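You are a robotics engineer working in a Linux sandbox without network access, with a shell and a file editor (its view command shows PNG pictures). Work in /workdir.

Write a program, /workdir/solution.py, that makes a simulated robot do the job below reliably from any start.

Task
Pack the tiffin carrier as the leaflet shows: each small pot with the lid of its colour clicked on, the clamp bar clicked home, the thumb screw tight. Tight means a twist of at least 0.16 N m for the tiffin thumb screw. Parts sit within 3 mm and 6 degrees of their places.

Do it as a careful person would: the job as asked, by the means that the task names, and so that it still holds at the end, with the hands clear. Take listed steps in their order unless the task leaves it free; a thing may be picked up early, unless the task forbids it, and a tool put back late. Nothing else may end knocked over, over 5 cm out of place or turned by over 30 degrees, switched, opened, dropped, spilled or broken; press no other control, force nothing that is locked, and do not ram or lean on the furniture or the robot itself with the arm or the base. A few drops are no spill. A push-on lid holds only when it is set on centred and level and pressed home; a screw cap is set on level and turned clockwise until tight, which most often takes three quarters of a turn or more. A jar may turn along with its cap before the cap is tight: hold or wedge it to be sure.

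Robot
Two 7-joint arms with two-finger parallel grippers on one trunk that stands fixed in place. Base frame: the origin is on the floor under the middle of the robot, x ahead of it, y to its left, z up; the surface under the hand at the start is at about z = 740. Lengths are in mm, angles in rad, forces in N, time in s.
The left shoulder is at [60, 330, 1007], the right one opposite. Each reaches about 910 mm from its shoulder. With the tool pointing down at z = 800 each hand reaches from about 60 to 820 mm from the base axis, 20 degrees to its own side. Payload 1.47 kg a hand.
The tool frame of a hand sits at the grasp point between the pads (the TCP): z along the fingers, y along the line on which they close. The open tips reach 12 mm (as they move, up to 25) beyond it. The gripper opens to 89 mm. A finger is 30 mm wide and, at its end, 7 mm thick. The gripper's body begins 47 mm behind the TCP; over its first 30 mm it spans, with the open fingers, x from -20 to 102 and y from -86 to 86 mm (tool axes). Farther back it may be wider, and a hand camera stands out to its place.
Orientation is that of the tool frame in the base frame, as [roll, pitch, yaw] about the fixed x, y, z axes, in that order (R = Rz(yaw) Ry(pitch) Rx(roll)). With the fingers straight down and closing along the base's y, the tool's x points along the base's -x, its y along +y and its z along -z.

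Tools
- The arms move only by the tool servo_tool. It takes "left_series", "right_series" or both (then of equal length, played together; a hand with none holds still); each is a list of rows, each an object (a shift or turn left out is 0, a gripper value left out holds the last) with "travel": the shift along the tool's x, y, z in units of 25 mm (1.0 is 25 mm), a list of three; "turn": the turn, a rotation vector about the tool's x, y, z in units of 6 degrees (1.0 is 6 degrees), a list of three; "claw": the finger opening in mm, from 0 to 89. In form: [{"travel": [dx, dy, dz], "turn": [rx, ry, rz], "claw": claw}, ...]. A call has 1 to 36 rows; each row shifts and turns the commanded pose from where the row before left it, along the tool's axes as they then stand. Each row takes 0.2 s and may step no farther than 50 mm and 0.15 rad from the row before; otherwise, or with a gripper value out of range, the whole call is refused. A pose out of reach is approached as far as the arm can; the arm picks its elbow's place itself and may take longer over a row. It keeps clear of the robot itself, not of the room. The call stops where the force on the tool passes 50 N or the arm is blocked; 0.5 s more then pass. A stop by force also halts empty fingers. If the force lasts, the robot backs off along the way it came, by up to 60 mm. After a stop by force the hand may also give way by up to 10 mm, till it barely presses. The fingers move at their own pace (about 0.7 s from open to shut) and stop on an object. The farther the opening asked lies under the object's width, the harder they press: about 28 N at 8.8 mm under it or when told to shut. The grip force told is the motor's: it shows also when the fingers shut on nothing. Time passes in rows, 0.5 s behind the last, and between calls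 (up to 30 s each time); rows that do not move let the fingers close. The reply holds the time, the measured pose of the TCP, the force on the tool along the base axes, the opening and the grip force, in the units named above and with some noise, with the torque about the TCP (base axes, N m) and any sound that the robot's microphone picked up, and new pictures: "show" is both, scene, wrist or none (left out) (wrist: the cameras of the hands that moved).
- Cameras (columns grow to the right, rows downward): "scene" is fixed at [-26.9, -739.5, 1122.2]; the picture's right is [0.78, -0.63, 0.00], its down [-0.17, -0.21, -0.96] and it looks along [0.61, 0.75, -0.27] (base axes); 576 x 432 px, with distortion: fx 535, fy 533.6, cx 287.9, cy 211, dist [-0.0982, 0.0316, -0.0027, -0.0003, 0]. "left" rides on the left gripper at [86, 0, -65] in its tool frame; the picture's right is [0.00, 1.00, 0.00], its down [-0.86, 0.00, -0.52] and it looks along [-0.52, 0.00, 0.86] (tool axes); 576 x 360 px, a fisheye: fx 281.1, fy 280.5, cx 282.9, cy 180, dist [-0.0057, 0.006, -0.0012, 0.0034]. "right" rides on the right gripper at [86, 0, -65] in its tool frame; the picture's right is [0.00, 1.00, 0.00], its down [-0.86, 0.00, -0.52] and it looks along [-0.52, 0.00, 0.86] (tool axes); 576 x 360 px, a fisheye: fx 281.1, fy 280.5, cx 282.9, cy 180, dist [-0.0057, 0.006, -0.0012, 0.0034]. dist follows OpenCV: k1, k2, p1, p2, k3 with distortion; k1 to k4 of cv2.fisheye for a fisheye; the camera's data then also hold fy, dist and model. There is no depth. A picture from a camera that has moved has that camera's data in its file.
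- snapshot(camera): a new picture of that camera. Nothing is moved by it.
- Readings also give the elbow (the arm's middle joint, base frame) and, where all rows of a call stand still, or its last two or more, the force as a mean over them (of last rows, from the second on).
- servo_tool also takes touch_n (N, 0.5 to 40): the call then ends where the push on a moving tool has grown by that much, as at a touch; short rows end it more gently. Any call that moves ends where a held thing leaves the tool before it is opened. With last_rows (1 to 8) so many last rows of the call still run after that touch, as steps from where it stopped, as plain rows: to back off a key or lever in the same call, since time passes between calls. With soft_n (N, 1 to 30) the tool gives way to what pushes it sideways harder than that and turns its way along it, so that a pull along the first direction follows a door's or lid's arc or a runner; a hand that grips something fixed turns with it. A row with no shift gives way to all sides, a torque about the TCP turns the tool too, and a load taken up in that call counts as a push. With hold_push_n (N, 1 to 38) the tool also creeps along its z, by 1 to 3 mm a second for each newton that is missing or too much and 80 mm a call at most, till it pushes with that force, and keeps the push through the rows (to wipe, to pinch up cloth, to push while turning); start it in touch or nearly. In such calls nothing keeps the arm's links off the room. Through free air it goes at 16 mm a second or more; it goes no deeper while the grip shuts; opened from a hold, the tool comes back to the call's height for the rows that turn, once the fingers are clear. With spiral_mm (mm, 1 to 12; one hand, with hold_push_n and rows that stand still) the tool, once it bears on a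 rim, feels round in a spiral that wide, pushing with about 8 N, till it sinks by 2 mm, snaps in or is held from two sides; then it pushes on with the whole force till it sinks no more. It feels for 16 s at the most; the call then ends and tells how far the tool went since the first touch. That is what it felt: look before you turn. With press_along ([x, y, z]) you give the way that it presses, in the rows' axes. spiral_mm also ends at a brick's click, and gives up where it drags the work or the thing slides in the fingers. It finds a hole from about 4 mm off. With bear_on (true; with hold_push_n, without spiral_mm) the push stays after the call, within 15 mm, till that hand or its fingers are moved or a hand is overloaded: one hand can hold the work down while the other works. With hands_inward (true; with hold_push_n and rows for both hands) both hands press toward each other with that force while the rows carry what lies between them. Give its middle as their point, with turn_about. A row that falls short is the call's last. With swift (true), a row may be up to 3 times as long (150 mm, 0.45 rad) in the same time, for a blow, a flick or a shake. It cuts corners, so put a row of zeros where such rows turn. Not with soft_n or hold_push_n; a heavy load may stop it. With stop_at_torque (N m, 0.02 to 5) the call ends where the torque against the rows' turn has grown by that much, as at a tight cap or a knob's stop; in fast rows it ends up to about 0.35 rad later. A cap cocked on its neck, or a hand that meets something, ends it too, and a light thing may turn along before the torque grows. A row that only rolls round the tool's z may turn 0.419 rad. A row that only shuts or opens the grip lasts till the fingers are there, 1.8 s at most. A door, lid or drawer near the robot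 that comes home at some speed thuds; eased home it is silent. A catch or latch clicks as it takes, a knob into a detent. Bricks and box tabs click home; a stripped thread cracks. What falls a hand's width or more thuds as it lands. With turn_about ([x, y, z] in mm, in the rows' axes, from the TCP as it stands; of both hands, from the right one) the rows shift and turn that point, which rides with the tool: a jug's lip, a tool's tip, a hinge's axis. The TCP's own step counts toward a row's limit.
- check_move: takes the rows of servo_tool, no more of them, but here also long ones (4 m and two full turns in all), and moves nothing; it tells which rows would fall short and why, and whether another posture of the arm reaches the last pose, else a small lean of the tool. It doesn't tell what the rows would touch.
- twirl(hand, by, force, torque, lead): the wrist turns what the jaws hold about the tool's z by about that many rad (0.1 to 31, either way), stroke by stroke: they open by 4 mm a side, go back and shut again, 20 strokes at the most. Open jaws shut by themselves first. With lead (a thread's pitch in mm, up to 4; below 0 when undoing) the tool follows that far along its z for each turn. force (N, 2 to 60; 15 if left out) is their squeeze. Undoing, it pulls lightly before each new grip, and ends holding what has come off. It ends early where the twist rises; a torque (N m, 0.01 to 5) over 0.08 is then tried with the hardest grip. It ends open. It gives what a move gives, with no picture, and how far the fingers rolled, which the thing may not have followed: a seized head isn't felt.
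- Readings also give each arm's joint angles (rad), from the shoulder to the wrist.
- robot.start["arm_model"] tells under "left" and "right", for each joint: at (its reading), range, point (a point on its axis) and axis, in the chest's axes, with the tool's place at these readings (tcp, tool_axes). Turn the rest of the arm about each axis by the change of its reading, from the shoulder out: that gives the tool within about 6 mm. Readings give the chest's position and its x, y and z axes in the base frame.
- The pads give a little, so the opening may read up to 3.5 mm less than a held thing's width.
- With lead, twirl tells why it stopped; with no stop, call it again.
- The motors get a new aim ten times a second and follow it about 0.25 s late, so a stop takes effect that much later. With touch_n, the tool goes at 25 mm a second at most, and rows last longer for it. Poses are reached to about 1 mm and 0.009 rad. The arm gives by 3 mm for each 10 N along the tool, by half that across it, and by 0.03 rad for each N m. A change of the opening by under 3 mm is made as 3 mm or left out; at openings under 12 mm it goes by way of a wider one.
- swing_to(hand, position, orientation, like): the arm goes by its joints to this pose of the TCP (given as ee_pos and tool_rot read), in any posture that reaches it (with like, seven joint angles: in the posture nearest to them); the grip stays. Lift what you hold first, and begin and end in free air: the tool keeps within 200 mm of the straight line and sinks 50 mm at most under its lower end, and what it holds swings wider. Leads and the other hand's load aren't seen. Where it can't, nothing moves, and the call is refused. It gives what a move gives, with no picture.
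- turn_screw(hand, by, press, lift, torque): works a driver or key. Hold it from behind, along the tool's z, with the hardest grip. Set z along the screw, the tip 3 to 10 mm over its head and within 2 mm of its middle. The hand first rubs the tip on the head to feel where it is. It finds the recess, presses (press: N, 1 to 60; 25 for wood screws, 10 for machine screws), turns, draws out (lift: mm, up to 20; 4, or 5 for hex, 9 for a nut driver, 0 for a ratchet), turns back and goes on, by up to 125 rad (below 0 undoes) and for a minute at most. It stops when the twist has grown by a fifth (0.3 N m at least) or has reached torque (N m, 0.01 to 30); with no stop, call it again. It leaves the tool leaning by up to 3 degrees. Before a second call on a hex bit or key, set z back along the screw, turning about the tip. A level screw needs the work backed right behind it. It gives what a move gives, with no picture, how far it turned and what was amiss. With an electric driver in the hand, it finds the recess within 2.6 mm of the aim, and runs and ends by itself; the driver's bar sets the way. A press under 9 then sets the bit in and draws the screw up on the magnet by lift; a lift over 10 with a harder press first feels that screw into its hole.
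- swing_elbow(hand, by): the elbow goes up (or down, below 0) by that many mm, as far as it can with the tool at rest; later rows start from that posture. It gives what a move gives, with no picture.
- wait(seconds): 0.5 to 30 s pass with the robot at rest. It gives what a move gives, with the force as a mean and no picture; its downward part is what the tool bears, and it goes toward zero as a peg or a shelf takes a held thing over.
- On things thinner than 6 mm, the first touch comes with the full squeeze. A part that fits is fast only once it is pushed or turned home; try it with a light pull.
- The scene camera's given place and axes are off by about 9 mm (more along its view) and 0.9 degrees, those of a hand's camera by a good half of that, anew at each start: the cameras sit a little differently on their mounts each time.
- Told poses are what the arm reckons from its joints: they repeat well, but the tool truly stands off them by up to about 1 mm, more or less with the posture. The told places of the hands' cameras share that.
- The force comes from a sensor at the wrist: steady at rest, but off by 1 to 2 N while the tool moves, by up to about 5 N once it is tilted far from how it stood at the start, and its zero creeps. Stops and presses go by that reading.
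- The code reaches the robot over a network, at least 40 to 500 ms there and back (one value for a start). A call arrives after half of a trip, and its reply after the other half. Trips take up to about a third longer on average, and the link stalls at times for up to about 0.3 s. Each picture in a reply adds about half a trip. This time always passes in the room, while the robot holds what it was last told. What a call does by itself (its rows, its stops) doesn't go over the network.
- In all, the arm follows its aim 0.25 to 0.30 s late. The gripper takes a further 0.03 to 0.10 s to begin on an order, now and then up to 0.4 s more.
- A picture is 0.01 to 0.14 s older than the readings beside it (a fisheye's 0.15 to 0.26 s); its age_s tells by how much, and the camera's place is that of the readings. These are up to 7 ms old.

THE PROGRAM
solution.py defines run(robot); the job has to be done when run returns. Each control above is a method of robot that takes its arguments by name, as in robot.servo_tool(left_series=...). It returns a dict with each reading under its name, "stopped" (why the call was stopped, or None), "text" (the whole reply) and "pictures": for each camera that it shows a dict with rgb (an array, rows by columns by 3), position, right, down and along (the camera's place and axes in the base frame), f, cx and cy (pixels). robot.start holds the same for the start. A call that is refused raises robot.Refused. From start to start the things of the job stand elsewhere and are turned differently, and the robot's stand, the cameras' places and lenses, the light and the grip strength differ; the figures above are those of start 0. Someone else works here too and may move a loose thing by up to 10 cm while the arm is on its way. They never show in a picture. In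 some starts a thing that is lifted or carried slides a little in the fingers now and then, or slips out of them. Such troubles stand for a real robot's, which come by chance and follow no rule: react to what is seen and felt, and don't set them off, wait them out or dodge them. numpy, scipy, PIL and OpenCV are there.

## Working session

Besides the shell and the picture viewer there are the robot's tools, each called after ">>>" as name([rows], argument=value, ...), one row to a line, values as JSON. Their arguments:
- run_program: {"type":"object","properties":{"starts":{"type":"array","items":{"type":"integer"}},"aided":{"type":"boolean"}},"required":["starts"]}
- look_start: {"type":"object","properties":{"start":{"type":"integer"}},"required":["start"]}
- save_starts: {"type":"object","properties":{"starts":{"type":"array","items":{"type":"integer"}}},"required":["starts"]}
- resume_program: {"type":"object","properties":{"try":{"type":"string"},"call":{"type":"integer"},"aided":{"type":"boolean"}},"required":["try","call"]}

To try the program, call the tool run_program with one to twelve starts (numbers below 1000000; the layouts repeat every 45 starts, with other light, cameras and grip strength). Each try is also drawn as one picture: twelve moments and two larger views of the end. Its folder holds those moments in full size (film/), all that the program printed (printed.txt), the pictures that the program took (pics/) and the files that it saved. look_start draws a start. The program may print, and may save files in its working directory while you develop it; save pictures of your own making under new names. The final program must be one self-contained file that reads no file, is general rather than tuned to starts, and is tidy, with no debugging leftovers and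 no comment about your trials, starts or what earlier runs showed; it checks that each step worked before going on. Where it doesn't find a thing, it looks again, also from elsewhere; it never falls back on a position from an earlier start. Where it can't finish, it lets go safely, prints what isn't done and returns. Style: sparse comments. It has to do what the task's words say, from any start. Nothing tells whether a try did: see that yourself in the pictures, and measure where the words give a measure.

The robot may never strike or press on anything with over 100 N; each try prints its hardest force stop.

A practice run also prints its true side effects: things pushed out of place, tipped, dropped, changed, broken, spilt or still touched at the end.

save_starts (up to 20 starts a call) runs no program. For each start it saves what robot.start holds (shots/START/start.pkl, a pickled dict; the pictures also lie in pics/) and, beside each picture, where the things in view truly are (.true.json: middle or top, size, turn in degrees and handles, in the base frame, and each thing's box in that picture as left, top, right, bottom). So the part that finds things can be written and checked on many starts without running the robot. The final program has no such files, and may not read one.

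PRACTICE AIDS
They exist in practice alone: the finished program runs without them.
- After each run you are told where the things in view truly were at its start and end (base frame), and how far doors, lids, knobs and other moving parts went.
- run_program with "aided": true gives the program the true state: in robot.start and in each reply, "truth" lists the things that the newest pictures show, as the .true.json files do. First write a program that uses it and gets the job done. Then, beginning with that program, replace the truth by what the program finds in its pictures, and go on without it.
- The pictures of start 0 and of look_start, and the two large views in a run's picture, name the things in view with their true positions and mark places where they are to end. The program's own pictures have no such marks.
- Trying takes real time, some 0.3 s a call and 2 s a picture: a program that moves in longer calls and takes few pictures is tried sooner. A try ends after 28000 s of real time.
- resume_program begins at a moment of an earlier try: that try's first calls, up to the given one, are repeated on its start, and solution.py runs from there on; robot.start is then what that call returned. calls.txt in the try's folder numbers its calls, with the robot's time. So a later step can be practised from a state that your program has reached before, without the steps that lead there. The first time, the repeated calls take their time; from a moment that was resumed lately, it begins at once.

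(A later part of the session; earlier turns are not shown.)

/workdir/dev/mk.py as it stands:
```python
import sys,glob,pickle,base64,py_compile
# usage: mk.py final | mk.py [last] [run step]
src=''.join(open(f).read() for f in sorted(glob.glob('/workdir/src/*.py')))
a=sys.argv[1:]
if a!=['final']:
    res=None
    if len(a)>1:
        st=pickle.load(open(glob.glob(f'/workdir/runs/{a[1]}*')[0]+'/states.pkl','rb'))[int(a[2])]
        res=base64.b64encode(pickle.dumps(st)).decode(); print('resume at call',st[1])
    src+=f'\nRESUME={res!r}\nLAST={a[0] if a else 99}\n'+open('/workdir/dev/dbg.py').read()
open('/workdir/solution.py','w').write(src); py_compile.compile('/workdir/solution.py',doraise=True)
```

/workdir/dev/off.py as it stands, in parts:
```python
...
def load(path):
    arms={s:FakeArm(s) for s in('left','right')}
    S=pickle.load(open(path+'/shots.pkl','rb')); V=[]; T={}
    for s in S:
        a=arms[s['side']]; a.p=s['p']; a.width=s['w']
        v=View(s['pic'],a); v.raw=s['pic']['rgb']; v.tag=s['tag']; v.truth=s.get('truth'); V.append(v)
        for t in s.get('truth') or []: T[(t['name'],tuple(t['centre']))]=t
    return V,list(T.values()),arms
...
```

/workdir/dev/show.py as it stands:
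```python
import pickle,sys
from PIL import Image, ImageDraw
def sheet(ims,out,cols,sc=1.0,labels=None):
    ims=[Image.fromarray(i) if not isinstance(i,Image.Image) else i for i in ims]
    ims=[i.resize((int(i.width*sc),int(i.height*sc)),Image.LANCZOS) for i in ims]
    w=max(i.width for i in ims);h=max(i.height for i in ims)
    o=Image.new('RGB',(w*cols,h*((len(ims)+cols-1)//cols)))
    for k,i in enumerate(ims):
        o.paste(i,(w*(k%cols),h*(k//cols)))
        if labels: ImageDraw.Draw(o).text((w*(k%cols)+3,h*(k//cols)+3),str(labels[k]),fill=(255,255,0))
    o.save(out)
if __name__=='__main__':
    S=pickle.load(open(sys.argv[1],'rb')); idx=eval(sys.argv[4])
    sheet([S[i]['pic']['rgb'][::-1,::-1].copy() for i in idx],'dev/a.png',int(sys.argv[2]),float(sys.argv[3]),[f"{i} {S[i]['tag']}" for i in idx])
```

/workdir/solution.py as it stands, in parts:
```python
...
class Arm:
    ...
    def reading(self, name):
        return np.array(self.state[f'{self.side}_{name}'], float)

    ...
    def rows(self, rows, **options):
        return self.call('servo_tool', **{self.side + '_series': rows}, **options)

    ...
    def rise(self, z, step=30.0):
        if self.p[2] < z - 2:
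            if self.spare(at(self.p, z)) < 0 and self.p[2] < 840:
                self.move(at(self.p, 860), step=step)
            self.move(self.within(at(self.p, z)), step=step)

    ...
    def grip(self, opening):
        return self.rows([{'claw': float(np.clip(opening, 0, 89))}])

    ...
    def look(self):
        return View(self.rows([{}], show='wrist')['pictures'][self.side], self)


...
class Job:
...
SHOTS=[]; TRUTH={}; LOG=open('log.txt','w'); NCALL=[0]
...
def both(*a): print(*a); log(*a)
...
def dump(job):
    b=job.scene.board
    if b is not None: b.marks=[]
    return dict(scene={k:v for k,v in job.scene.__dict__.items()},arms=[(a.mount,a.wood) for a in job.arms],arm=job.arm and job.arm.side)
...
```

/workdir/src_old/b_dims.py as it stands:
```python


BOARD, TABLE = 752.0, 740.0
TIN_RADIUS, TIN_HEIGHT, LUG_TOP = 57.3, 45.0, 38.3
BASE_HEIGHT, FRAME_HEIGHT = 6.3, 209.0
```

```bash
cd /workdir && grep -h "laddoo" runs/01[3-6]*/printed.txt | cut -c1-160 | tail -12; cat runs/016_start1/calls.txt | wc -l;  cat runs/015_start1/calls.txt | wc -l; grep -h -o "('laddoo', [^)]*)" runs/01[2-7]*/printed.txt | sort | uniq -c; python3 - <<'EOF'
import pickle
from PIL import Image
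S=pickle.load(open(f'runs/026_start1/shots.pkl','rb'))
tags=[s['tag'] for s in S]
for g in('c322','c346','c386','c406'):
    print(g,[(t['name'],t['centre'],t['foot_top_z']) for t in S[tags.index(g)]['truth'] if t['centre'][2]>880 and 'leaf' not in t['name']])
print([tags.index(g) for g in('c322','c336','c346','c386')])
EOF
python3 dev/show.py runs/026_start1/shots.pkl 2 1.2 "[i for i,s in enumerate(S) if s['tag'] in('c322','c336','c346','c386')]"
```

```text
415
409
c322 [('divided tin', [449.0, 90.0, 900.0], [878.0, 923.0]), ('chutney pot', [483.0, 91.0, 895.0], [883.0, 907.0]), ('laddoo', [450.0, 56.0, 899.0], [883.0, 915.0]), ('pickle pot', [416.0, 89.0, 895.0], [883.0, 907.0]), ('laddoo', [449.0, 124.0, 899.0], [883.0, 915.0]), ('chutney pot lid', [483.0, 91.0, 904.0], [898.0, 910.0]), ('pickle pot lid', [416.0, 89.0, 904.0], [898.0, 910.0])]
c346 [('divided tin', [449.0, 90.0, 900.0], [878.0, 923.0]), ('chutney pot', [483.0, 91.0, 895.0], [883.0, 907.0]), ('laddoo', [450.0, 56.0, 899.0], [883.0, 915.0]), ('pickle pot', [416.0, 89.0, 895.0], [883.0, 907.0]), ('laddoo', [449.0, 124.0, 899.0], [883.0, 915.0]), ('tiffin lid', [449.0, 90.0, 933.0], [920.0, 946.0]), ('chutney pot lid', [483.0, 91.0, 904.0], [898.0, 910.0]), ('pickle pot lid', [416.0, 89.0, 904.0], [898.0, 910.0])]
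c386 [('divided tin', [449.0, 90.0, 900.0], [878.0, 923.0]), ('chutney pot', [483.0, 91.0, 895.0], [883.0, 907.0]), ('laddoo', [450.0, 56.0, 899.0], [883.0, 915.0]), ('pickle pot', [416.0, 89.0, 895.0], [883.0, 907.0]), ('laddoo', [449.0, 124.0, 899.0], [883.0, 915.0]), ('tiffin lid', [449.0, 90.0, 933.0], [920.0, 946.0]), ('chutney pot lid', [483.0, 91.0, 904.0], [898.0, 910.0]), ('pickle pot lid', [416.0, 89.0, 904.0], [898.0, 910.0]), ('tiffin clamp bar', [449.0, 90.0, 957.0], [949.0, 965.0]), ('tiffin thumb screw', [450.0, 87.0, 1011.0], [992.0, 1031.0])]
c406 [('divided tin', [449.0, 89.0, 900.0], [878.0, 923.0]), ('chutney pot', [483.0, 91.0, 895.0], [883.0, 907.0]), ('laddoo', [450.0, 55.0, 899.0], [883.0, 915.0]), ('pickle pot', [416.0, 89.0, 895.0], [883.0, 907.0]), ('laddoo', [449.0, 124.0, 899.0], [883.0, 915.0]), ('tiffin lid', [449.0, 90.0, 933.0], [920.0, 946.0]), ('chutney pot lid', [483.0, 91.0, 904.0], [898.0, 910.0]), ('pickle pot lid', [416.0, 89.0, 904.0], [898.0, 910.0]), ('tiffin clamp bar', [449.0, 90.0, 957.0], [949.0, 965.0]), ('tiffin thumb screw', [449.0, 90.0, 972.0], [952.0, 991.0])]
[77, 81, 83, 92]
```

View /workdir/dev/a.png

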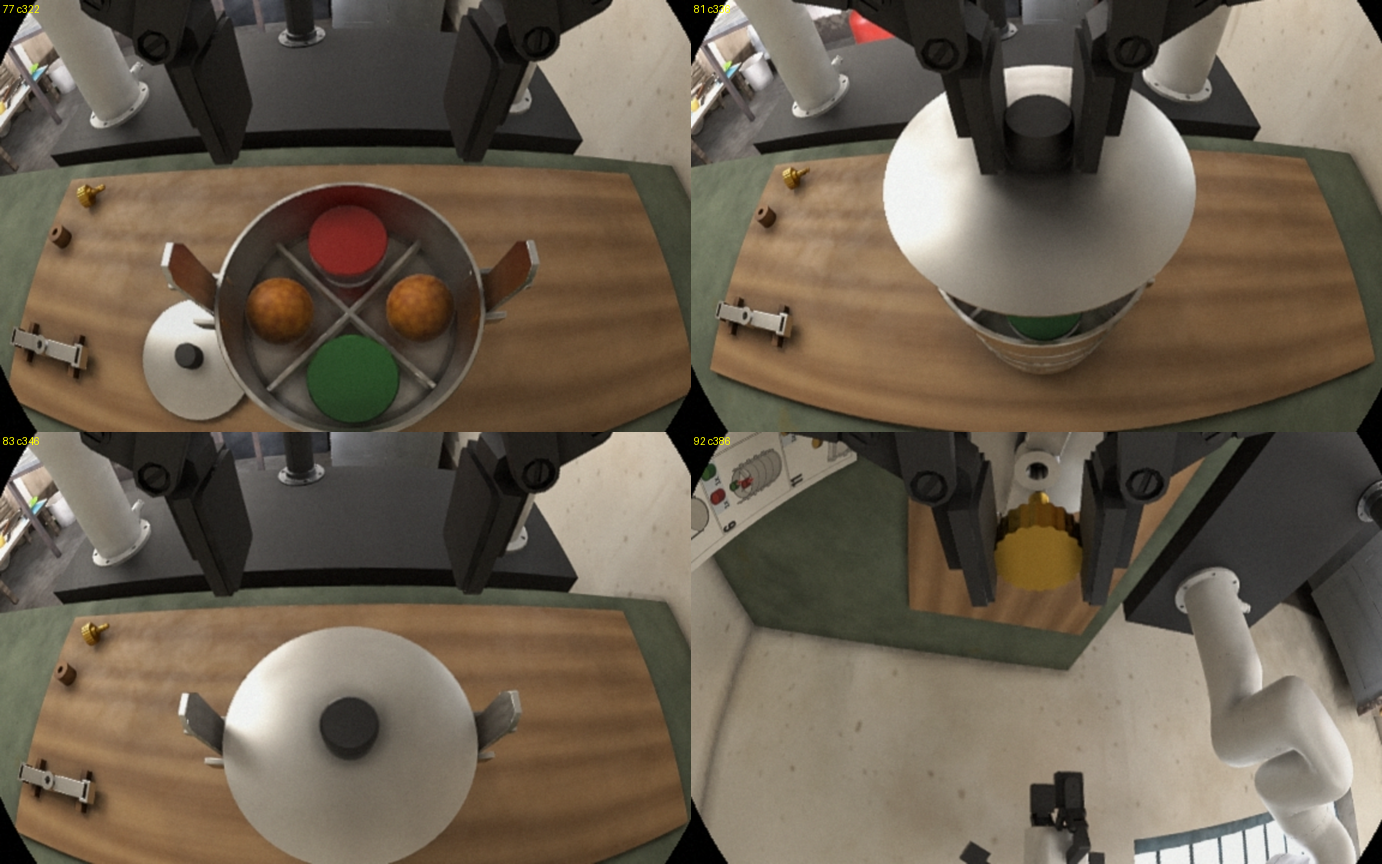

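```bash
cd /workdir && grep -n -B6 -A3 "'seat'" runs/015_start1/solution.py | cut -c1-200 | head -40; ls runs/015_start1/; python3 dev/mk.py 3 && cat >> solution.py <<'EOF'

def run(robot):
    job=Job(robot); arm=job.right
    p,R=arm.p,arm.R
    tr=lambda:[(x['centre'],x['foot_top_z']) for n in('tiffin lid','laddoo') for x in TRUTH.get(n,[])]
    for f in (2,3,4,6,8,11):
        r=arm.rows([{}]*6,hold_push_n=f); both(f,arm.p,arm.force,arm.reading('torque'),'snap' in r['text'])
    arm.grip(35); arm.rise(1000); arm.look(); both(tr())
    pickle.dump(SHOTS,open('shots.pkl','wb'))
EOF
```

```text
calls.txt
film
film.png
pics
printed.txt
shots.pkl
solution.py
```

>>> resume_program(try="runs/026_start1", call=340, aided=true)

```text
start 1: the program ran to its end; ended at 673 s after 9 calls; force stops 0; side effects: none; picture: runs/027_start1/film.png
truly, at the start (base frame, mm): rice tin middle [543.0, 249.0, 774.0], turned 177.0 degrees; dal tin middle [512.0, 433.0, 774.0], turned -154.0 degrees; egg curry tin middle [310.0, 513.0, 774.0], turned -103.0 degrees; divided tin middle [320.0, 265.0, 774.0], turned -90.0 degrees; chutney pot middle [267.0, 128.0, 764.0], turned 131.0 degrees; laddoo middle [288.0, -330.0, 768.0], turned 47.0 degrees; pickle pot middle [329.0, -164.0, 764.0], turned -161.0 degrees; laddoo middle [321.0, 9.0, 768.0], turned 168.0 degrees; tiffin lid middle [463.0, -56.0, 765.0], turned 86.0 degrees; chutney pot lid middle [247.0, 6.0, 758.0], turned 12.0 degrees; pickle pot lid middle [417.0, -276.0, 758.0], turned -28.0 degrees; tiffin clamp bar middle [485.0, -255.0, 770.0], turned -90.0 degrees; tiffin thumb screw middle [273.0, -255.0, 767.0], turned 116.0 degrees; tiffin frame middle [450.0, 90.0, 856.0], turned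 -90.0 degrees; tiffin parts board middle [400.0, 90.0, 757.0], turned -90.0 degrees; tiffin leaflet middle [737.0, 22.0, 873.0], turned -89.0 degrees
truly, at the end (base frame, mm): rice tin middle [450.0, 90.0, 780.0], turned 90.0 degrees; dal tin middle [450.0, 90.0, 820.0], turned -91.0 degrees; egg curry tin middle [449.0, 90.0, 860.0], turned -91.0 degrees; divided tin middle [450.0, 90.0, 900.0], turned -89.0 degrees; chutney pot middle [483.0, 91.0, 895.0], turned 75.0 degrees; laddoo middle [450.0, 56.0, 899.0], turned 137.0 degrees; pickle pot middle [416.0, 89.0, 895.0], turned 170.0 degrees; laddoo middle [450.0, 124.0, 899.0], turned -80.0 degrees; tiffin lid middle [450.0, 90.0, 931.0], turned 126.0 degrees; chutney pot lid middle [483.0, 91.0, 904.0], turned -44.0 degrees; pickle pot lid middle [416.0, 89.0, 904.0], turned -27.0 degrees; tiffin clamp bar middle [485.0, -255.0, 770.0], turned -90.0 degrees; tiffin thumb screw middle [275.0, -254.0, 767.0], turned 26.0 degrees; tiffin frame middle [450.0, 90.0, 856.0], turned -90.0 degrees; tiffin parts board middle [400.0, 90.0, 757.0], turned -90.0 degrees; tiffin leaflet middle [737.0, 22.0, 873.0], turned -89.0 degrees
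2 [449.3  90.1 956.8] [ 0.6 -1.   1.3] [0.1 0.1 0. ] False
3 [449.3  90.2 955.9] [ 0.5 -1.   2.3] [0.1 0.1 0. ] False
4 [449.4  90.2 955.9] [ 0.  -1.5  4. ] [0.1 0.1 0. ] False
6 [449.5  90.3 955.9] [-0.5 -1.8  5.6] [0.1 0.1 0. ] False
8 [449.6  90.4 955.9] [-1.  -2.1  7.2] [0.  0.2 0. ] False
11 [449.8  90.5 955.9] [-1.9 -2.9 10.4] [0.  0.2 0. ] False
[([450.0, 90.0, 931.0], [918.0, 944.0]), ([450.0, 56.0, 899.0], [883.0, 915.0]), ([450.0, 124.0, 899.0], [883.0, 915.0])]
```

```bash
cd /workdir && ls && ls src dev && wc -l src/*.py && cat src/a_head.py src/b_dims.py src/c_arm.py
```

```text
__pycache__
dev
pics
runs
shots
solution.py
src
src_old
start0
dev:
a.png
b.png
base.py
c.png
cal_0.pkl
cal_10.pkl
cal_12.pkl
cal_13.pkl
cal_14.pkl
cal_15.pkl
cal_18.pkl
cal_19.pkl
cal_2.pkl
cal_3.pkl
cal_4.pkl
cal_6.pkl
cal_7.pkl
cal_8.pkl
col1.py
d.png
dbg.py
det1.py
det2.py
det3.py
det4.py
det5.py
det6.py
geo1.py
geo2.py
geo3.py
geo4.py
geo5.py
kin.py
leaf.py
leaf2.py
lg.sh
mk.py
mk.sh
mount1.pkl
off.py
plot.py
reach.py
sheet.py
sheet0.png
sheet1.png
show.py
t1.py
t10.py
t11.py
t12.py
t13.py
t2.py
t3.py
t4.py
t5.py
t6.py
t7.py
t8.py
t9.py
tab.py
tab2.py
tab3.py

src:
a_head.py
b_dims.py
c_arm.py
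d_view.py
e_shapes.py
f_maps.py
g_things.py
h_scene.py
m_job.py
   72 src/a_head.py
    9 src/b_dims.py
  154 src/c_arm.py
  207 src/d_view.py
   86 src/e_shapes.py
   72 src/f_maps.py
  232 src/g_things.py
  213 src/h_scene.py
  492 src/m_job.py
 1537 total
"""Packs the tiffin carrier in the order of its leaflet. Lengths in mm, angles in rad, base frame."""
import copy
from collections import namedtuple
from functools import lru_cache

import cv2
import numpy as np
from scipy.spatial.transform import Rotation

rad, norm = np.radians, np.linalg.norm
UP = np.array([0.0, 0.0, 1.0])
DOWN = np.diag([-1.0, 1.0, -1.0])


class Trouble(Exception):
    """A step has gone wrong; it may be tried again."""


def turn(vector):
    return cv2.Rodrigues(np.asarray(vector, float))[0]


def rotvec(R):
    return Rotation.from_matrix(R).as_rotvec()


def spin(angle):
    return turn(UP * angle)


def heading(angle):
    return np.array([np.cos(angle), np.sin(angle), 0.0])


def bearing(v):
    return np.arctan2(v[1], v[0])


def wrap(angle, period=2 * np.pi):
    return (angle + period / 2) % period - period / 2


def unit(v):
    return v / norm(v)


def at(p, z):
    return np.array([p[0], p[1], z], float)


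def down(yaw):
    """Fingers down, the camera looking towards this bearing."""
    return spin(yaw) @ DOWN


def yaw_of(R):
    return bearing(R[:, 1]) - np.pi / 2


def align(a, b):
    """The smallest turn that takes direction a to direction b."""
    axis = np.cross(a, b)
    return turn(axis / max(norm(axis), 1e-9) * np.arctan2(norm(axis), a @ b))


def angle_between(R, other):
    return norm(rotvec(R.T @ other))


def tip_depth(opening):
    """How far the finger tips reach beyond the TCP."""
    return float(np.interp(opening, [0, 20, 34, 42, 60, 75, 89], [24.4, 25.1, 24.6, 23.8, 21.0, 17.3, 12.2]))


BOARD, TABLE, OVERHEAD, CRUISE = 752.0, 740.0, 971.0, 1010.0
TIN_RADIUS, TIN_WALL, TIN_HEIGHT, TIN_PITCH, TIN_FLOOR, LUG_TOP = 57.3, 56.2, 45.0, 40.0, 5.0, 38.3
BASE_HEIGHT, FRAME_HEIGHT = 6.3, 209.0
COMPARTMENT, CAP_SEAT = 33.0, 16.0
# In the frame's axes: the board's middle and half size. In the board's: the screw's holder and the bar's rests.
BOARD_MIDDLE, BOARD_HALF = np.array([0.0, -50.0, 0.0]), np.array([430.0, 165.0])
FIXTURES = [(385, -60, 22, 15), (305, 85, 12, 22), (385, 85, 12, 22)]


# ---------------------------------------------------------------- arms

class Arm:
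    def __init__(self, robot, side, state):
        self.robot, self.side, self.state = robot, side, state
        model = robot.start['arm_model'][side]
        chest = np.array(robot.start['chest position'])
        self.rest, self.limits = np.array(model['at']), np.array(model['range'])
        self.points = np.array(model['point']) + chest
        self.axes = np.array([unit(np.array(a)) for a in model['axis']])
        self.tcp = np.array(model['tcp']) + chest
        self.tool = Rotation.from_matrix(np.array(model['tool_axes']).T).as_matrix()
        self.shoulder, self.sign = self.points[0], 1 if side == 'left' else -1
        self.mount, self.wood = np.zeros(7), WOOD
        self.aim = self.p, self.R

    def reading(self, name):
        return np.array(self.state[f'{self.side}_{name}'], float)

    p = property(lambda self: self.reading('ee_pos'))
    R = property(lambda self: Rotation.from_euler('xyz', self.reading('tool_rot')).as_matrix())
    q = property(lambda self: self.reading('joint angles'))
    width = property(lambda self: float(self.reading('width')))
    force = property(lambda self: self.reading('ft_force'))

    def call(self, control, **args):
        reply = getattr(self.robot, control)(**args)
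        self.state.update(reply)
        if control != 'servo_tool' or 'hold_push_n' in args:
            self.aim = self.p, self.R
        return reply

    def roll(self, p, R):
        """The wrist's roll away from the middle of its range."""
        return wrap(yaw_of(R) - bearing(p - self.shoulder) - np.pi)

    def spare(self, p):
        """How much farther out the hand could reach at this place."""
        return np.interp(p[2], [770, 900, 960, 1030, 1100], [718, 702, 686, 658, 620]) - norm((p - self.shoulder)[:2])

    def within(self, p):
        return p + min(0, self.spare(p)) * heading(bearing(p - self.shoulder))

    def chain(self, q):
        R, t, points, axes = np.eye(3), np.zeros(3), [], []
        for point, axis, change in zip(self.points, self.axes, q - self.rest):
            points.append(R @ point + t)
            axes.append(R @ axis)
            step = turn(axis * change)
            R, t = R @ step, t + R @ (point - step @ point)
        return R @ self.tcp + t, R @ self.tool, np.array(points), np.array(axes)

    def solve(self, p, R, q):
        """Joint angles near q for this pose, the last joint unbounded; None if out of reach."""
        q = q.copy()
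        for _ in range(40):
            here, axes_here, points, axes = self.chain(q)
            error = np.r_[(p - here) / 300, rotvec(R @ axes_here.T)]
            if norm(error) < 1e-3:
                return q
            J = np.c_[np.cross(axes, here - points) / 300, axes].T
            step = J.T @ np.linalg.solve(J @ J.T + 2e-3 * np.eye(6), error)
            q += step * min(1, 0.4 / np.abs(step).max())
            q[:6] = np.clip(q[:6], self.limits[:6, 0], self.limits[:6, 1])
        return None

    def path(self, p, R, step=45.0, laps=0):
        """Poses along a straight line, the turn split into a lean and a roll about the tool's z."""
        p0, R0 = self.aim
        lean = rotvec(align(R0[:, 2], R[:, 2]))
        roll = rotvec((turn(lean) @ R0).T @ R)[2] + 2 * np.pi * laps
        n = int(max(1, np.ceil(norm(p - p0) / step), np.ceil(np.hypot(norm(lean), roll) / 0.14)))
        return [(p0 + (p - p0) * s, turn(lean * s) @ R0 @ spin(roll * s)) for s in np.arange(1, n + 1) / n]

    def follow(self, poses, q):
        for p, R in poses[len(poses) % 3 or 3:][::3] + poses[-1:]:
            q = self.solve(p, R, q)
            if q is None:
                break
        return q

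    def play(self, poses, claw=None, **options):
        """Rows count from the commanded pose, which the reading strays from a little: the aim keeps track of it."""
        for first in range(0, len(poses), 36):
            (p0, R0), rows = self.aim, []
            for p, R in poses[first:first + 36]:
                rows.append({'travel': (R0.T @ (p - p0) / 25).tolist(), 'turn': (rotvec(R0.T @ R) / rad(6)).tolist()})
                p0, R0 = p, R
            if claw is not None:
                rows[0]['claw'] = float(claw)
            reply = self.rows(rows, **options)
            self.aim = self.p, self.R
            if reply['stopped']:
                break
            if norm(self.p - p) < 1.6 and angle_between(R, self.R) < 0.015:
                self.aim = p + 0.3 * (self.p - p), R @ turn(0.3 * rotvec(R.T @ self.R))
        return reply

    def rows(self, rows, **options):
        return self.call('servo_tool', **{self.side + '_series': rows}, **options)

    def go(self, p, R=None, step=45.0, claw=None, **options):
        """Straight to a pose, rolling the way that keeps the last joint within its range."""
        p, R = np.array(p, float), self.R if R is None else R
        laps = 0
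        if angle_between(self.R, R) > 0.1 or norm((p - self.p)[:2]) > 30:
            q = self.follow(self.path(p, R), self.q)
            if q is not None and abs(q[6]) > np.pi:
                _, tool, _, axes = self.chain(q)
                laps = -int(np.sign(q[6] * (axes[6] @ tool[:, 2])))
        return self.play(self.path(p, R, step, laps), claw, **options)

    def move(self, p, R=None, **options):
        """A move through free air."""
        stopped = self.go(p, R, **options)['stopped']
        if stopped:
            raise Trouble(stopped)

    def rise(self, z, step=30.0):
        if self.p[2] < z - 2:
            if self.spare(at(self.p, z)) < 0 and self.p[2] < 840:
                self.move(at(self.p, 860), step=step)
            self.move(self.within(at(self.p, z)), step=step)

    def travel(self, p, R, **options):
        """Over the carrier to a pose at least as high."""
        self.rise(CRUISE)
        self.move(self.within(p), R, **options)

    def settle(self, p, R):
        for _ in range(3):
            if norm(self.p - p) < 0.8 and angle_between(self.R, R) < 0.006:
                break
            self.move(p, R)

    def feel(self, p, R, step, force):
        """Moves till it touches something; tells whether it did."""
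        stopped = self.go(p, R, step=step, touch_n=force)['stopped']
        if stopped and 'as was asked' not in stopped:
            raise Trouble(stopped)
        return bool(stopped)

    def grip(self, opening):
        return self.rows([{'claw': float(np.clip(opening, 0, 89))}])

    def wrench(self, about):
        """The force on the tool at rest, and its torque about a point in N mm."""
        self.rows([{}] * 3)
        return np.array([self.force, 1000 * self.reading('torque') + np.cross(self.p - about, self.force)])

    def look(self):
        return View(self.rows([{}], show='wrist')['pictures'][self.side], self)
```

```bash
cd /workdir && cat src/m_job.py
```

```text
# ---------------------------------------------------------------- the job

NUDGES = [np.zeros(3)] * 2 + [1.2 * heading(angle) for angle in rad([90, 270, 0, 180, 45, 225])]


class Hold:
    """A thing's pose in the hand. A round thing's y axis is taken along the line on which the fingers close."""

    def __init__(self, arm, thing):
        self.arm, self.thing, self.width = arm, thing, arm.width
        self.take(thing.p, thing.R)
        grip = self.p - self.R[:, 2] * self.p[2] / self.R[2, 2]
        if isinstance(thing, Tin):
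            self.p = self.p - grip + [0, np.sign(grip[1]) * TIN_WALL, 0]
        elif not isinstance(thing, Screw):
            self.p[1] -= grip[1]

    def take(self, p, R):
        if self.thing.round:
            x = unit(np.cross(self.arm.R[:, 1], R[:, 2]))
            R = np.c_[x, np.cross(R[:, 2], x), R[:, 2]]
        self.last = R
        self.p, self.R = self.arm.R.T @ (p - self.arm.p), self.arm.R.T @ R

    @property
    def pose(self):
        return self.arm.p + self.arm.R @ self.p, self.arm.R @ self.R

    @property
    def gripped(self):
        return self.arm.width > self.width - 1.5

    def hand(self, p, R):
        """The hand's pose that puts the thing at this pose."""
        return p - R @ self.R.T @ self.p, R @ self.R.T

    def level(self, R):
        """The thing's axes, upright, for taking it again the same way round."""
        return spin(bearing((self.last if self.thing.round else R)[:, 0]))

    def height_over(self, level, R):
        """How high the hand has to be for the thing and the fingers to clear a level."""
        points = np.vstack([self.p + self.thing.hull() @ self.R.T, hand_points(round(self.width))])
        return max(level - (points @ R[2]).min(), CRUISE - 5)

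    def measure(self, view):
        thing, (p, R) = self.thing, self.pose
        fit = max((Fit([view], thing.shape, p, R, thing.slid, reaches, view.R) for reaches in ((8, 4, 2.5, 2), (22, 12, 6, 3, 2))),
                  key=lambda fit: fit.score)
        if not self.gripped or fit.score < 0.3:
            raise Trouble(f'the {thing.name} is not seen in the hand')
        if norm(fit.p - p) < 3 and norm(fit.R[:, 2] - R[:, 2]) < 1.5 / thing.radius:
            fit = Fit([view], thing.shape, p, R, thing.gripped, (5, 2.5, 2), view.R)
        self.take(fit.p, fit.R)

    def mask(self, view):
        p, R = self.pose
        return view.without(p + self.thing.hull() @ R.T)


class Job:
    def __init__(self, robot):
        state = dict(robot.start)
        self.arms = self.left, self.right = Arm(robot, 'left', state), Arm(robot, 'right', state)
        self.scene, self.arm, self.hold, self.refused = Scene(), None, None, robot.Refused

    def park(self):
        if self.arm:
            self.arm.travel(np.array([340, 400 * self.arm.sign, 1060.0]), down(np.pi), claw=89)
        self.arm = None

    def use(self, arm):
        if self.arm is not arm:
            self.park()
        self.arm = arm
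        return arm

    def serves(self, arm):
        return arm.spare(at(self.scene.frame.p, 950)) > 20

    def arm_for(self, p):
        """The arm on that side of the carrier, unless only the other one reaches both this place and the carrier."""
        arms = self.arms if p[1] > self.scene.frame.p[1] + 60 else self.arms[::-1]
        return max(arms, key=lambda arm: (min(arm.spare(p), 15), self.serves(arm)))

    def view_from(self, arm, p, yaw):
        self.use(arm)
        if p[2] >= CRUISE or norm((arm.p - p)[:2]) > 20:
            arm.travel(at(p, max(p[2], CRUISE)), down(yaw), claw=89)
        if p[2] < CRUISE:
            arm.move(arm.within(p), down(yaw))
        return self.scene.unpacked(arm.look()) if self.scene.packed else arm.look()

    # finding things

    def survey(self):
        scene, views = self.scene, []
        for dx in (0, 80, -80):
            for arm, stations in ((self.left, [(450, 200, 270), (540, 280, 180), (450, 300, 90)]),
                                  (self.right, [(450, -100, 90), (520, -180, 180), (430, -180, 270)])):
                views += [self.view_from(arm, np.array([x + dx, y, 1060.0]), rad(yaw)) for x, y, yaw in stations]
            if scene.find_frame(views):
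                break
        else:
            raise Trouble('the frame is not found')
        over_frame = [(0, 0, CRUISE, 270), (0, 0, CRUISE, 90)]
        for arm, stations in ((self.right, [(-110, -390, CRUISE, 270), (-70, -390, CRUISE, 180)]
                               + [(-60, -250, 880, yaw) for yaw in (90, 180, 270)] + over_frame),
                              (self.left, [(-50, 290, 900, yaw) for yaw in (90, 180, 270)] + over_frame)):
            views += [self.view_from(arm, at(scene.frame.p, z) + [dx, dy, 0], rad(yaw)) for dx, dy, z, yaw in stations]
            calibrate(arm, views, [scene.frame], True)
        scene.measure_board(views)
        missing = scene.search(scene.loose, views, scene.board.p, (260, 580))
        flat = [thing for thing in scene.loose if thing not in missing and thing.p[2] == BOARD and scene.inside(thing.p) > 5]
        for arm in (self.right, self.left):
            calibrate(arm, views, [scene.frame] + flat, False)
        scene.measure_frame(views[-2:])
        for thing in missing:
            self.hunt(thing)

    def hunt(self, thing):
        """Looks for a thing around where it was last, then all over the table."""
        scene, views, last = self.scene, [], thing.p
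        if last is not None:
            arm = self.arm_for(last)
            for yaw in (180, 180 + 70 * arm.sign, 180 - 70 * arm.sign):
                spot = at(last, CRUISE + 20) + 10 * heading(rad(yaw))
                views.append(self.view_from(arm, spot, bearing(spot - arm.shoulder) + rad(yaw)))
                if not scene.search([thing], views, last, 170):
                    return
        for dy in (-420, -250, -80, 120, 290, 420):
            arm = self.left if dy > 0 else self.right
            for dx, yaw in ((-90, 180), (40, 180), (-60, 90 * -arm.sign)):
                views.append(self.view_from(arm, at(scene.board.p, CRUISE + 10) + [dx + 50, dy, 0], rad(yaw)))
            if not scene.search([thing], views, scene.board.p + [0, dy, 0], 330, 0.45):
                return
        raise Trouble(f'the {thing.name} is not found')

    # taking and setting down

    def choose_grasp(self, arm, thing, failed):
        scene = self.scene
        blocks = scene.blocks([thing])

        def merit(grasp):
            roll = abs(arm.roll(grasp.p, grasp.R))
            if roll > 2.45:
                return -np.inf
            room = scene.clearance(grasp.p + hand_points(grasp.opening) @ grasp.R.T, blocks)
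            tried = sum(angle_between(R, grasp.R) < 0.35 for R in failed)
            return (min(room, 12) + 5 * min(room - 5, 0) + 2 * min(arm.spare(grasp.p), 0) + 12 * grasp.direct
                    - grasp.cost - 1.5 * roll - 1.5 * angle_between(arm.R, grasp.R) - 15 * tried)

        return max(thing.grasps(), key=merit)

    def approach(self, arm, thing, failed):
        """Comes down over a thing in stages, looking at each; gives the grasp, or None if it must begin anew."""
        scene, views = self.scene, []
        grasp = self.choose_grasp(arm, thing, failed)
        arm.travel(at(grasp.p, CRUISE), down(yaw_of(grasp.R)), claw=grasp.opening)
        for height in (95, 38, None):
            views.append(scene.unpacked(arm.look()))
            if len(views) == 1:
                scene.review(views[0], thing)
            if facing(views[-1:], thing.p, thing.radius):
                if not scene.still_there(thing, views[-1]):
                    if scene.search([thing], views[-1:], thing.p, 130, 0.45, 3):
                        self.hunt(thing)
                    return None
                scene.refine(thing, views[-2:] if scene.inside(thing.p) > 15 else views)
            last, grasp = grasp, self.choose_grasp(arm, thing, failed)
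            if norm(grasp.p - last.p) > 20 or angle_between(grasp.R, last.R) > 0.4:
                return None
            if height:
                arm.move(arm.within(grasp.p + UP * height), grasp.R, claw=grasp.opening)
        return grasp

    def close_on(self, thing, p, R, opening):
        """Down to a grasp, grips and lifts; tells whether the thing is in the hand."""
        arm = self.arm
        arm.move(p + UP * 24, R, step=12, claw=opening)
        if not arm.feel(p, R, 3, 5):
            arm.settle(p, R)
        if norm(arm.p - p) < 2.5:
            arm.grip(thing.squeeze)
            if abs(arm.width - thing.width) < 2.5:
                self.hold = Hold(arm, thing)
                return True
            arm.grip(opening)
        return False

    def take(self, thing):
        """Grips a thing and lifts it; tells whether it can go to its place as it is held."""
        failed = []
        for _ in range(10):
            if thing.p is None:
                self.hunt(thing)
            arm = self.use(self.arm_for(thing.p))
            grasp = self.approach(arm, thing, failed)
            if grasp:
                if self.close_on(thing, grasp.p, grasp.R, grasp.opening):
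                    arm.move(arm.p + UP * 25, step=8)
                    return grasp.direct and self.serves(arm)
                failed.append(grasp.R)
        raise Trouble(f'the {thing.name} could not be gripped')

    def fetch(self, thing):
        for _ in range(4):
            if self.take(thing):
                return self.hold
            self.set_aside()
        raise Trouble(f'the {thing.name} could not be gripped the right way')

    def carry(self, p, R):
        """Over everything, to above where the thing has this pose."""
        hold, arm = self.hold, self.arm
        hand, axes = hold.hand(p, R)
        if max(axes[2, 2], arm.R[2, 2]) > -0.8 and angle_between(axes, arm.R) > 0.3:
            arm.rise(1060)
            arm.move(arm.within(at((arm.p + hand) / 2, 1060)), down(yaw_of(axes)), step=30)
            arm.move(arm.within(at(hand, 1060)), axes, step=30)
        else:
            arm.rise(hold.height_over(OVERHEAD, arm.R))
        arm.move(arm.within(at(hand, hold.height_over(OVERHEAD, axes))), axes, step=30)

    def lower(self, p, R, legs, force, slack):
        """Down onto a place in legs (height, step); tells whether the thing got there."""
        arm = self.arm
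        hand, axes = self.hold.hand(p, R)
        for height, step in legs:
            if arm.feel(hand + UP * height, axes, step, force + step / 2) and arm.p[2] > hand[2] + height + 1:
                return False
        for extra in (0, 2):
            arm.feel(hand - UP * 7, axes, 0.7, force + extra)
            if arm.p[2] < hand[2] + slack:
                return arm.p[2] > hand[2] - 4.5
        return False

    def release(self, opening):
        hold, self.hold = self.hold, None
        hold.thing.p, hold.thing.R = hold.pose
        self.arm.grip(opening)

    def set_aside(self):
        """Sets what the hand holds on a free spot of the board, so that it can be taken afresh."""
        hold, arm, scene = self.hold, self.arm, self.scene
        thing, here = hold.thing, hold.pose[0]
        blocks = scene.blocks([thing])
        taker = max((arm, *self.arms), key=self.serves)
        spots = (scene.board.p + ground(np.zeros(3), BOARD_HALF - 45)[::8, ::8] @ scene.board.R.T).reshape(-1, 3)
        room = (norm(spots[:, None, :2] - blocks[:, :2], axis=2) - blocks[:, 3]).min(1) - thing.radius
        apart = norm(spots - scene.frame.p, axis=1) - thing.radius
        reach = [min(arm.spare(at(spot, CRUISE)), taker.spare(at(spot, CRUISE)), 0) for spot in spots]
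        merit = np.minimum(room, 45) + np.minimum(apart, 150) / 2 - norm(spots - here, axis=1) / 30 + reach

        def ease(offer):
            p, R = offer
            hand, axes = hold.hand(p, R)
            room = scene.clearance(hand + hand_points(thing.width + 12) @ axes.T, blocks)
            return min(room, 10) - 3 * abs(abs(arm.roll(hand, axes)) - np.pi / 2) - 20 * axes[2, 2]

        p, R = max(((spot + UP * thing.rest, R) for spot in spots[np.argsort(-merit)[:5]] for R in thing.rests()), key=ease)
        self.carry(p, R)
        arm.move(*hold.hand(p + UP * 70, R))
        self.lower(p, R, [(10, 3)], 3, 6)
        self.release(hold.width + 12)
        thing.p, thing.R = at(thing.p, p[2]), R
        arm.move(arm.p + UP * 45, step=10)

    def put(self, place, legs, force=2.0, slack=2.5):
        """Brings what the hand holds to its place in the carrier, looking at both before it goes down."""
        hold, arm = self.hold, self.arm
        for nudge in NUDGES:
            self.carry(*place())
            view = arm.look()
            hold.measure(view)
            if self.scene.follow_carrier([hold.mask(view)]):
                p, R = place()
                if self.lower(p + nudge, R, legs, force, slack):
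                    return
        raise Trouble(f'the {hold.thing.name} does not go into its place')

    def pack(self, thing, put, check):
        """Puts a thing in and looks at it; one that sits badly is gripped again as before and put in anew."""
        for _ in range(3):
            hold, arm = self.hold, self.arm
            put()
            if check():
                self.scene.pack(thing)
                return
            hand, axes = hold.hand(thing.p, hold.level(thing.R))
            arm.travel(at(hand, CRUISE), axes, claw=thing.opening)
            if not self.close_on(thing, hand, axes, thing.opening):
                break
            arm.move(arm.p + UP * 25, step=4)
        raise Trouble(f'the {thing.name} does not sit in its place')

    def look_in(self, yaw=np.pi, height=995):
        """A view into the top of the carrier, which is measured again."""
        arm = self.arm
        arm.rise(height, 12)
        arm.move(arm.within(at(self.scene.frame.p + 40 * heading(yaw), height)), down(yaw), claw=70)
        return arm.look()

    def press(self, forces):
        """Pushes harder and harder till something snaps."""
        return any('snap' in self.arm.rows([{}] * 5, hold_push_n=force)['text'] for force in forces)

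    # the leaflet's steps

    def nested(self, thing, level, free):
        """Whether a tin or the lid lies level and all the way down in the one below."""
        scene = self.scene
        views = [self.look_in(np.pi + rad(angle) * self.arm.sign, CRUISE) for angle in (-60, 0)]
        flat = thing.fit(views, at(thing.p, level), align(thing.R[:, 2], UP) @ thing.R, reaches=(6, 3, 2))
        if flat.score < 0.4:
            raise Trouble(f'the {thing.name} is not seen in the frame')
        fit = thing.fit(views, flat.p, flat.R, free, (3, 2, 2))
        seated = fit.p[2] + TIN_RADIUS * norm(fit.R[:2, 2]) < level + 2.6
        thing.take(flat if seated else fit)
        scene.measure_frame(views)
        return seated

    def stack(self, tin):
        scene, frame = self.scene, self.scene.frame
        hold, arm = self.fetch(tin), self.arm
        level = BOARD + BASE_HEIGHT if scene.top is frame else scene.top.p[2] + TIN_PITCH

        def effort(R):
            hand, axes = hold.hand(at(frame.p, OVERHEAD), frame.R @ R)
            return max(abs(arm.roll(hand, axes)), 2.2) * 1000 - arm.spare(hand)

        half_turn = min((np.eye(3), spin(np.pi)), key=effort)

        def put():
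            legs = [(964 - level, 3), (952 - level, 1), (9, 3)]
            self.put(lambda: (at((frame.p + scene.top.p) / 2, level), frame.R @ half_turn), legs, 3, 2)
            self.release(tin.opening)

        self.pack(tin, put, lambda: self.nested(tin, level, 'xyzabc'))

    def outward(self, angle):
        """From the divided tin's middle to a compartment; angle 0 is the one nearest to the robot."""
        way = self.scene.tins[-1].R[:, 1]
        return spin(angle) @ (-np.sign(way[0]) * way)

    def compartment(self, angle, radius=COMPARTMENT):
        return self.scene.tins[-1].p + UP * TIN_FLOOR + radius * self.outward(angle)

    def in_compartment(self, thing, shape, angle):
        view = self.look_in()
        self.scene.follow_carrier([view])
        fit = Fit([view], shape, thing.p * (1 - UP) + UP * self.compartment(angle)[2], None, 'xy', (6, 3, 2))
        if fit.score < 0.35:
            raise Trouble(f'the {thing.name} is not seen in its place')
        thing.take(fit)
        return norm(fit.p - self.compartment(angle)) < 2

    def set_pot(self, pot, angle):
        pot.offset = -6 * np.cos(angle)
        self.fetch(pot)

        def put():
            self.put(lambda: (self.compartment(angle), spin(bearing(self.outward(0)))), [(47, 3), (4, 2)])
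            self.release(pot.opening)

        self.pack(pot, put, lambda: self.in_compartment(pot, pot_rim, angle))

    def close_pot(self, cap, pot, angle):
        cap.offset = -5 * np.cos(angle)
        self.fetch(cap)
        arm = self.arm

        def put():
            self.put(lambda: (pot.p + UP * CAP_SEAT, spin(bearing(self.outward(0)))), [(31, 3), (11, 2)])
            self.release(cap.opening)

        def click():
            arm.move(arm.p + UP * 22, step=8)
            arm.grip(0)
            over, R = at(cap.p, pot.p[2] + CAP_SEAT + cap.height + tip_depth(0)), down(bearing(self.outward(0)))
            arm.move(over + UP * 7, R)
            arm.feel(over - UP * 6, R, 1, 2)
            snapped = self.press((12, 16, 20, 25, 30, 36))
            arm.move(arm.p + UP * 15, step=5)
            cap.take(cap.fit([self.look_in()], pot.p + UP * CAP_SEAT, reaches=(6, 3, 2)))
            return snapped

        self.pack(cap, put, click)

    def set_laddoo(self, laddoo, angle):
        self.fetch(laddoo)
        arm, outward = self.arm, bearing(self.outward(angle))
        R = spin(min((outward, outward + np.pi), key=lambda yaw: abs(arm.roll(self.compartment(angle), down(yaw)))))

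        def put():
            beyond = (R @ self.hold.R.T @ self.hold.p) @ self.outward(angle)
            self.put(lambda: (self.compartment(angle, np.clip(34 + beyond, 32, 34.5)), R), [(50, 3), (4, 2)])
            self.release(laddoo.opening)

        self.pack(laddoo, put, lambda: self.in_compartment(laddoo, laddoo_shape, angle))

    def set_lid(self, lid):
        frame, tin = self.scene.frame, self.scene.tins[-1]
        level = tin.p[2] + TIN_PITCH
        self.fetch(lid)

        def put():
            self.put(lambda: (at((frame.p + 2 * tin.p) / 3, level), spin(np.pi)), [(46, 3), (33, 1), (9, 3)], 2, 2)
            self.release(lid.opening)

        self.pack(lid, put, lambda: self.nested(lid, level, 'xyzab'))

    def clamp(self, bar):
        frame = self.scene.frame
        hold, arm = self.fetch(bar), self.arm
        half_turn = min((np.eye(3), spin(np.pi)), key=lambda R: abs(arm.roll(*hold.hand(frame.p, frame.R @ R))))
        self.put(lambda: (frame.p + UP * 198, frame.R @ half_turn), [(14, 3), (5, 1)], 3)
        if not self.press((10, 14, 18, 22)):
            raise Trouble(f'the {bar.name} has not clicked home')
        self.release(34)
        self.scene.pack(bar)
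        bar.take(bar.fit([self.look_in(yaw_of(arm.R), 1035)], frame.p + UP * 197, bar.R))

    def start_screw(self, screw):
        scene, bar = self.scene, self.scene.bar
        self.fetch(screw)
        arm = self.arm
        yaw = bearing(bar.p - arm.shoulder) - rad(60) * arm.sign + np.pi
        self.put(lambda: (bar.p + UP * 34.3, spin(yaw)), [(16, 3)], 3, 5)
        self.release(45)
        scene.pack(screw)
        arm.move(arm.p + UP * 50, step=15)
        arm.move(arm.within(at(arm.p, 1060)), down(yaw))

    def tighten(self, screw):
        arm = self.arm
        arm.move(arm.within(at(screw.p, 1050)), down(np.pi), claw=50)
        screw.take(Fit([arm.look()], screw_head, screw.p))
        hand = screw.p + UP * 18.7
        arm.settle(hand + UP * 18, arm.R)
        arm.feel(hand, arm.R, 3, 4)
        for _ in range(6):
            if arm.call('twirl', hand=arm.side, by=18, force=15, torque=0.21, lead=1.25)['stopped']:
                break
        arm.rise(1040, 10)

    def steps(self):
        scene, sides = self.scene, (0, np.pi)
        steps = [('the frame found', self.survey, ())]
        steps += [(f'the {tin.name} in the frame', self.stack, (tin,)) for tin in scene.tins]
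        steps += [(f'the {pot.name} in its place', self.set_pot, (pot, side)) for pot, side in zip(scene.pots, sides)]
        steps += [(f'the {cap.name} clicked on', self.close_pot, (cap, pot, side))
                  for cap, pot, side in zip(scene.caps, scene.pots, sides)]
        steps += [(f'the {laddoo.name} in its place', self.set_laddoo, (laddoo, side + np.pi / 2))
                  for laddoo, side in zip(scene.laddoos, sides)]
        return steps + [('the lid on', self.set_lid, (scene.lid,)),
                        ('the clamp bar clicked home', self.clamp, (scene.bar,)),
                        ('the thumb screw in the bar', self.start_screw, (scene.screw,)),
                        ('the thumb screw tight', self.tighten, (scene.screw,))]

    def free_hand(self):
        """Sets down what the hand still holds; what it has lost will be looked for below it."""
        hold, arm = self.hold, self.arm
        if hold and hold.gripped:
            self.set_aside()
        elif hold:
            hold.thing.p, self.hold = at(hold.pose[0], BOARD), None
        if arm:
            arm.rise(CRUISE, 12)

    def attempt(self, step, args, tries=4):
        for _ in range(tries):
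            try:
                self.free_hand()
                step(*args)
                return True
            except (Trouble, self.refused) as trouble:
                print('Trouble:', trouble)
        return False


def run(robot):
    job = Job(robot)
    steps = job.steps()
    for done, (_, step, args) in enumerate(steps):
        if not job.attempt(step, args):
            print('Not done:', '; '.join(words for words, _, _ in steps[done:]))
            break
    job.attempt(job.park, ())
```

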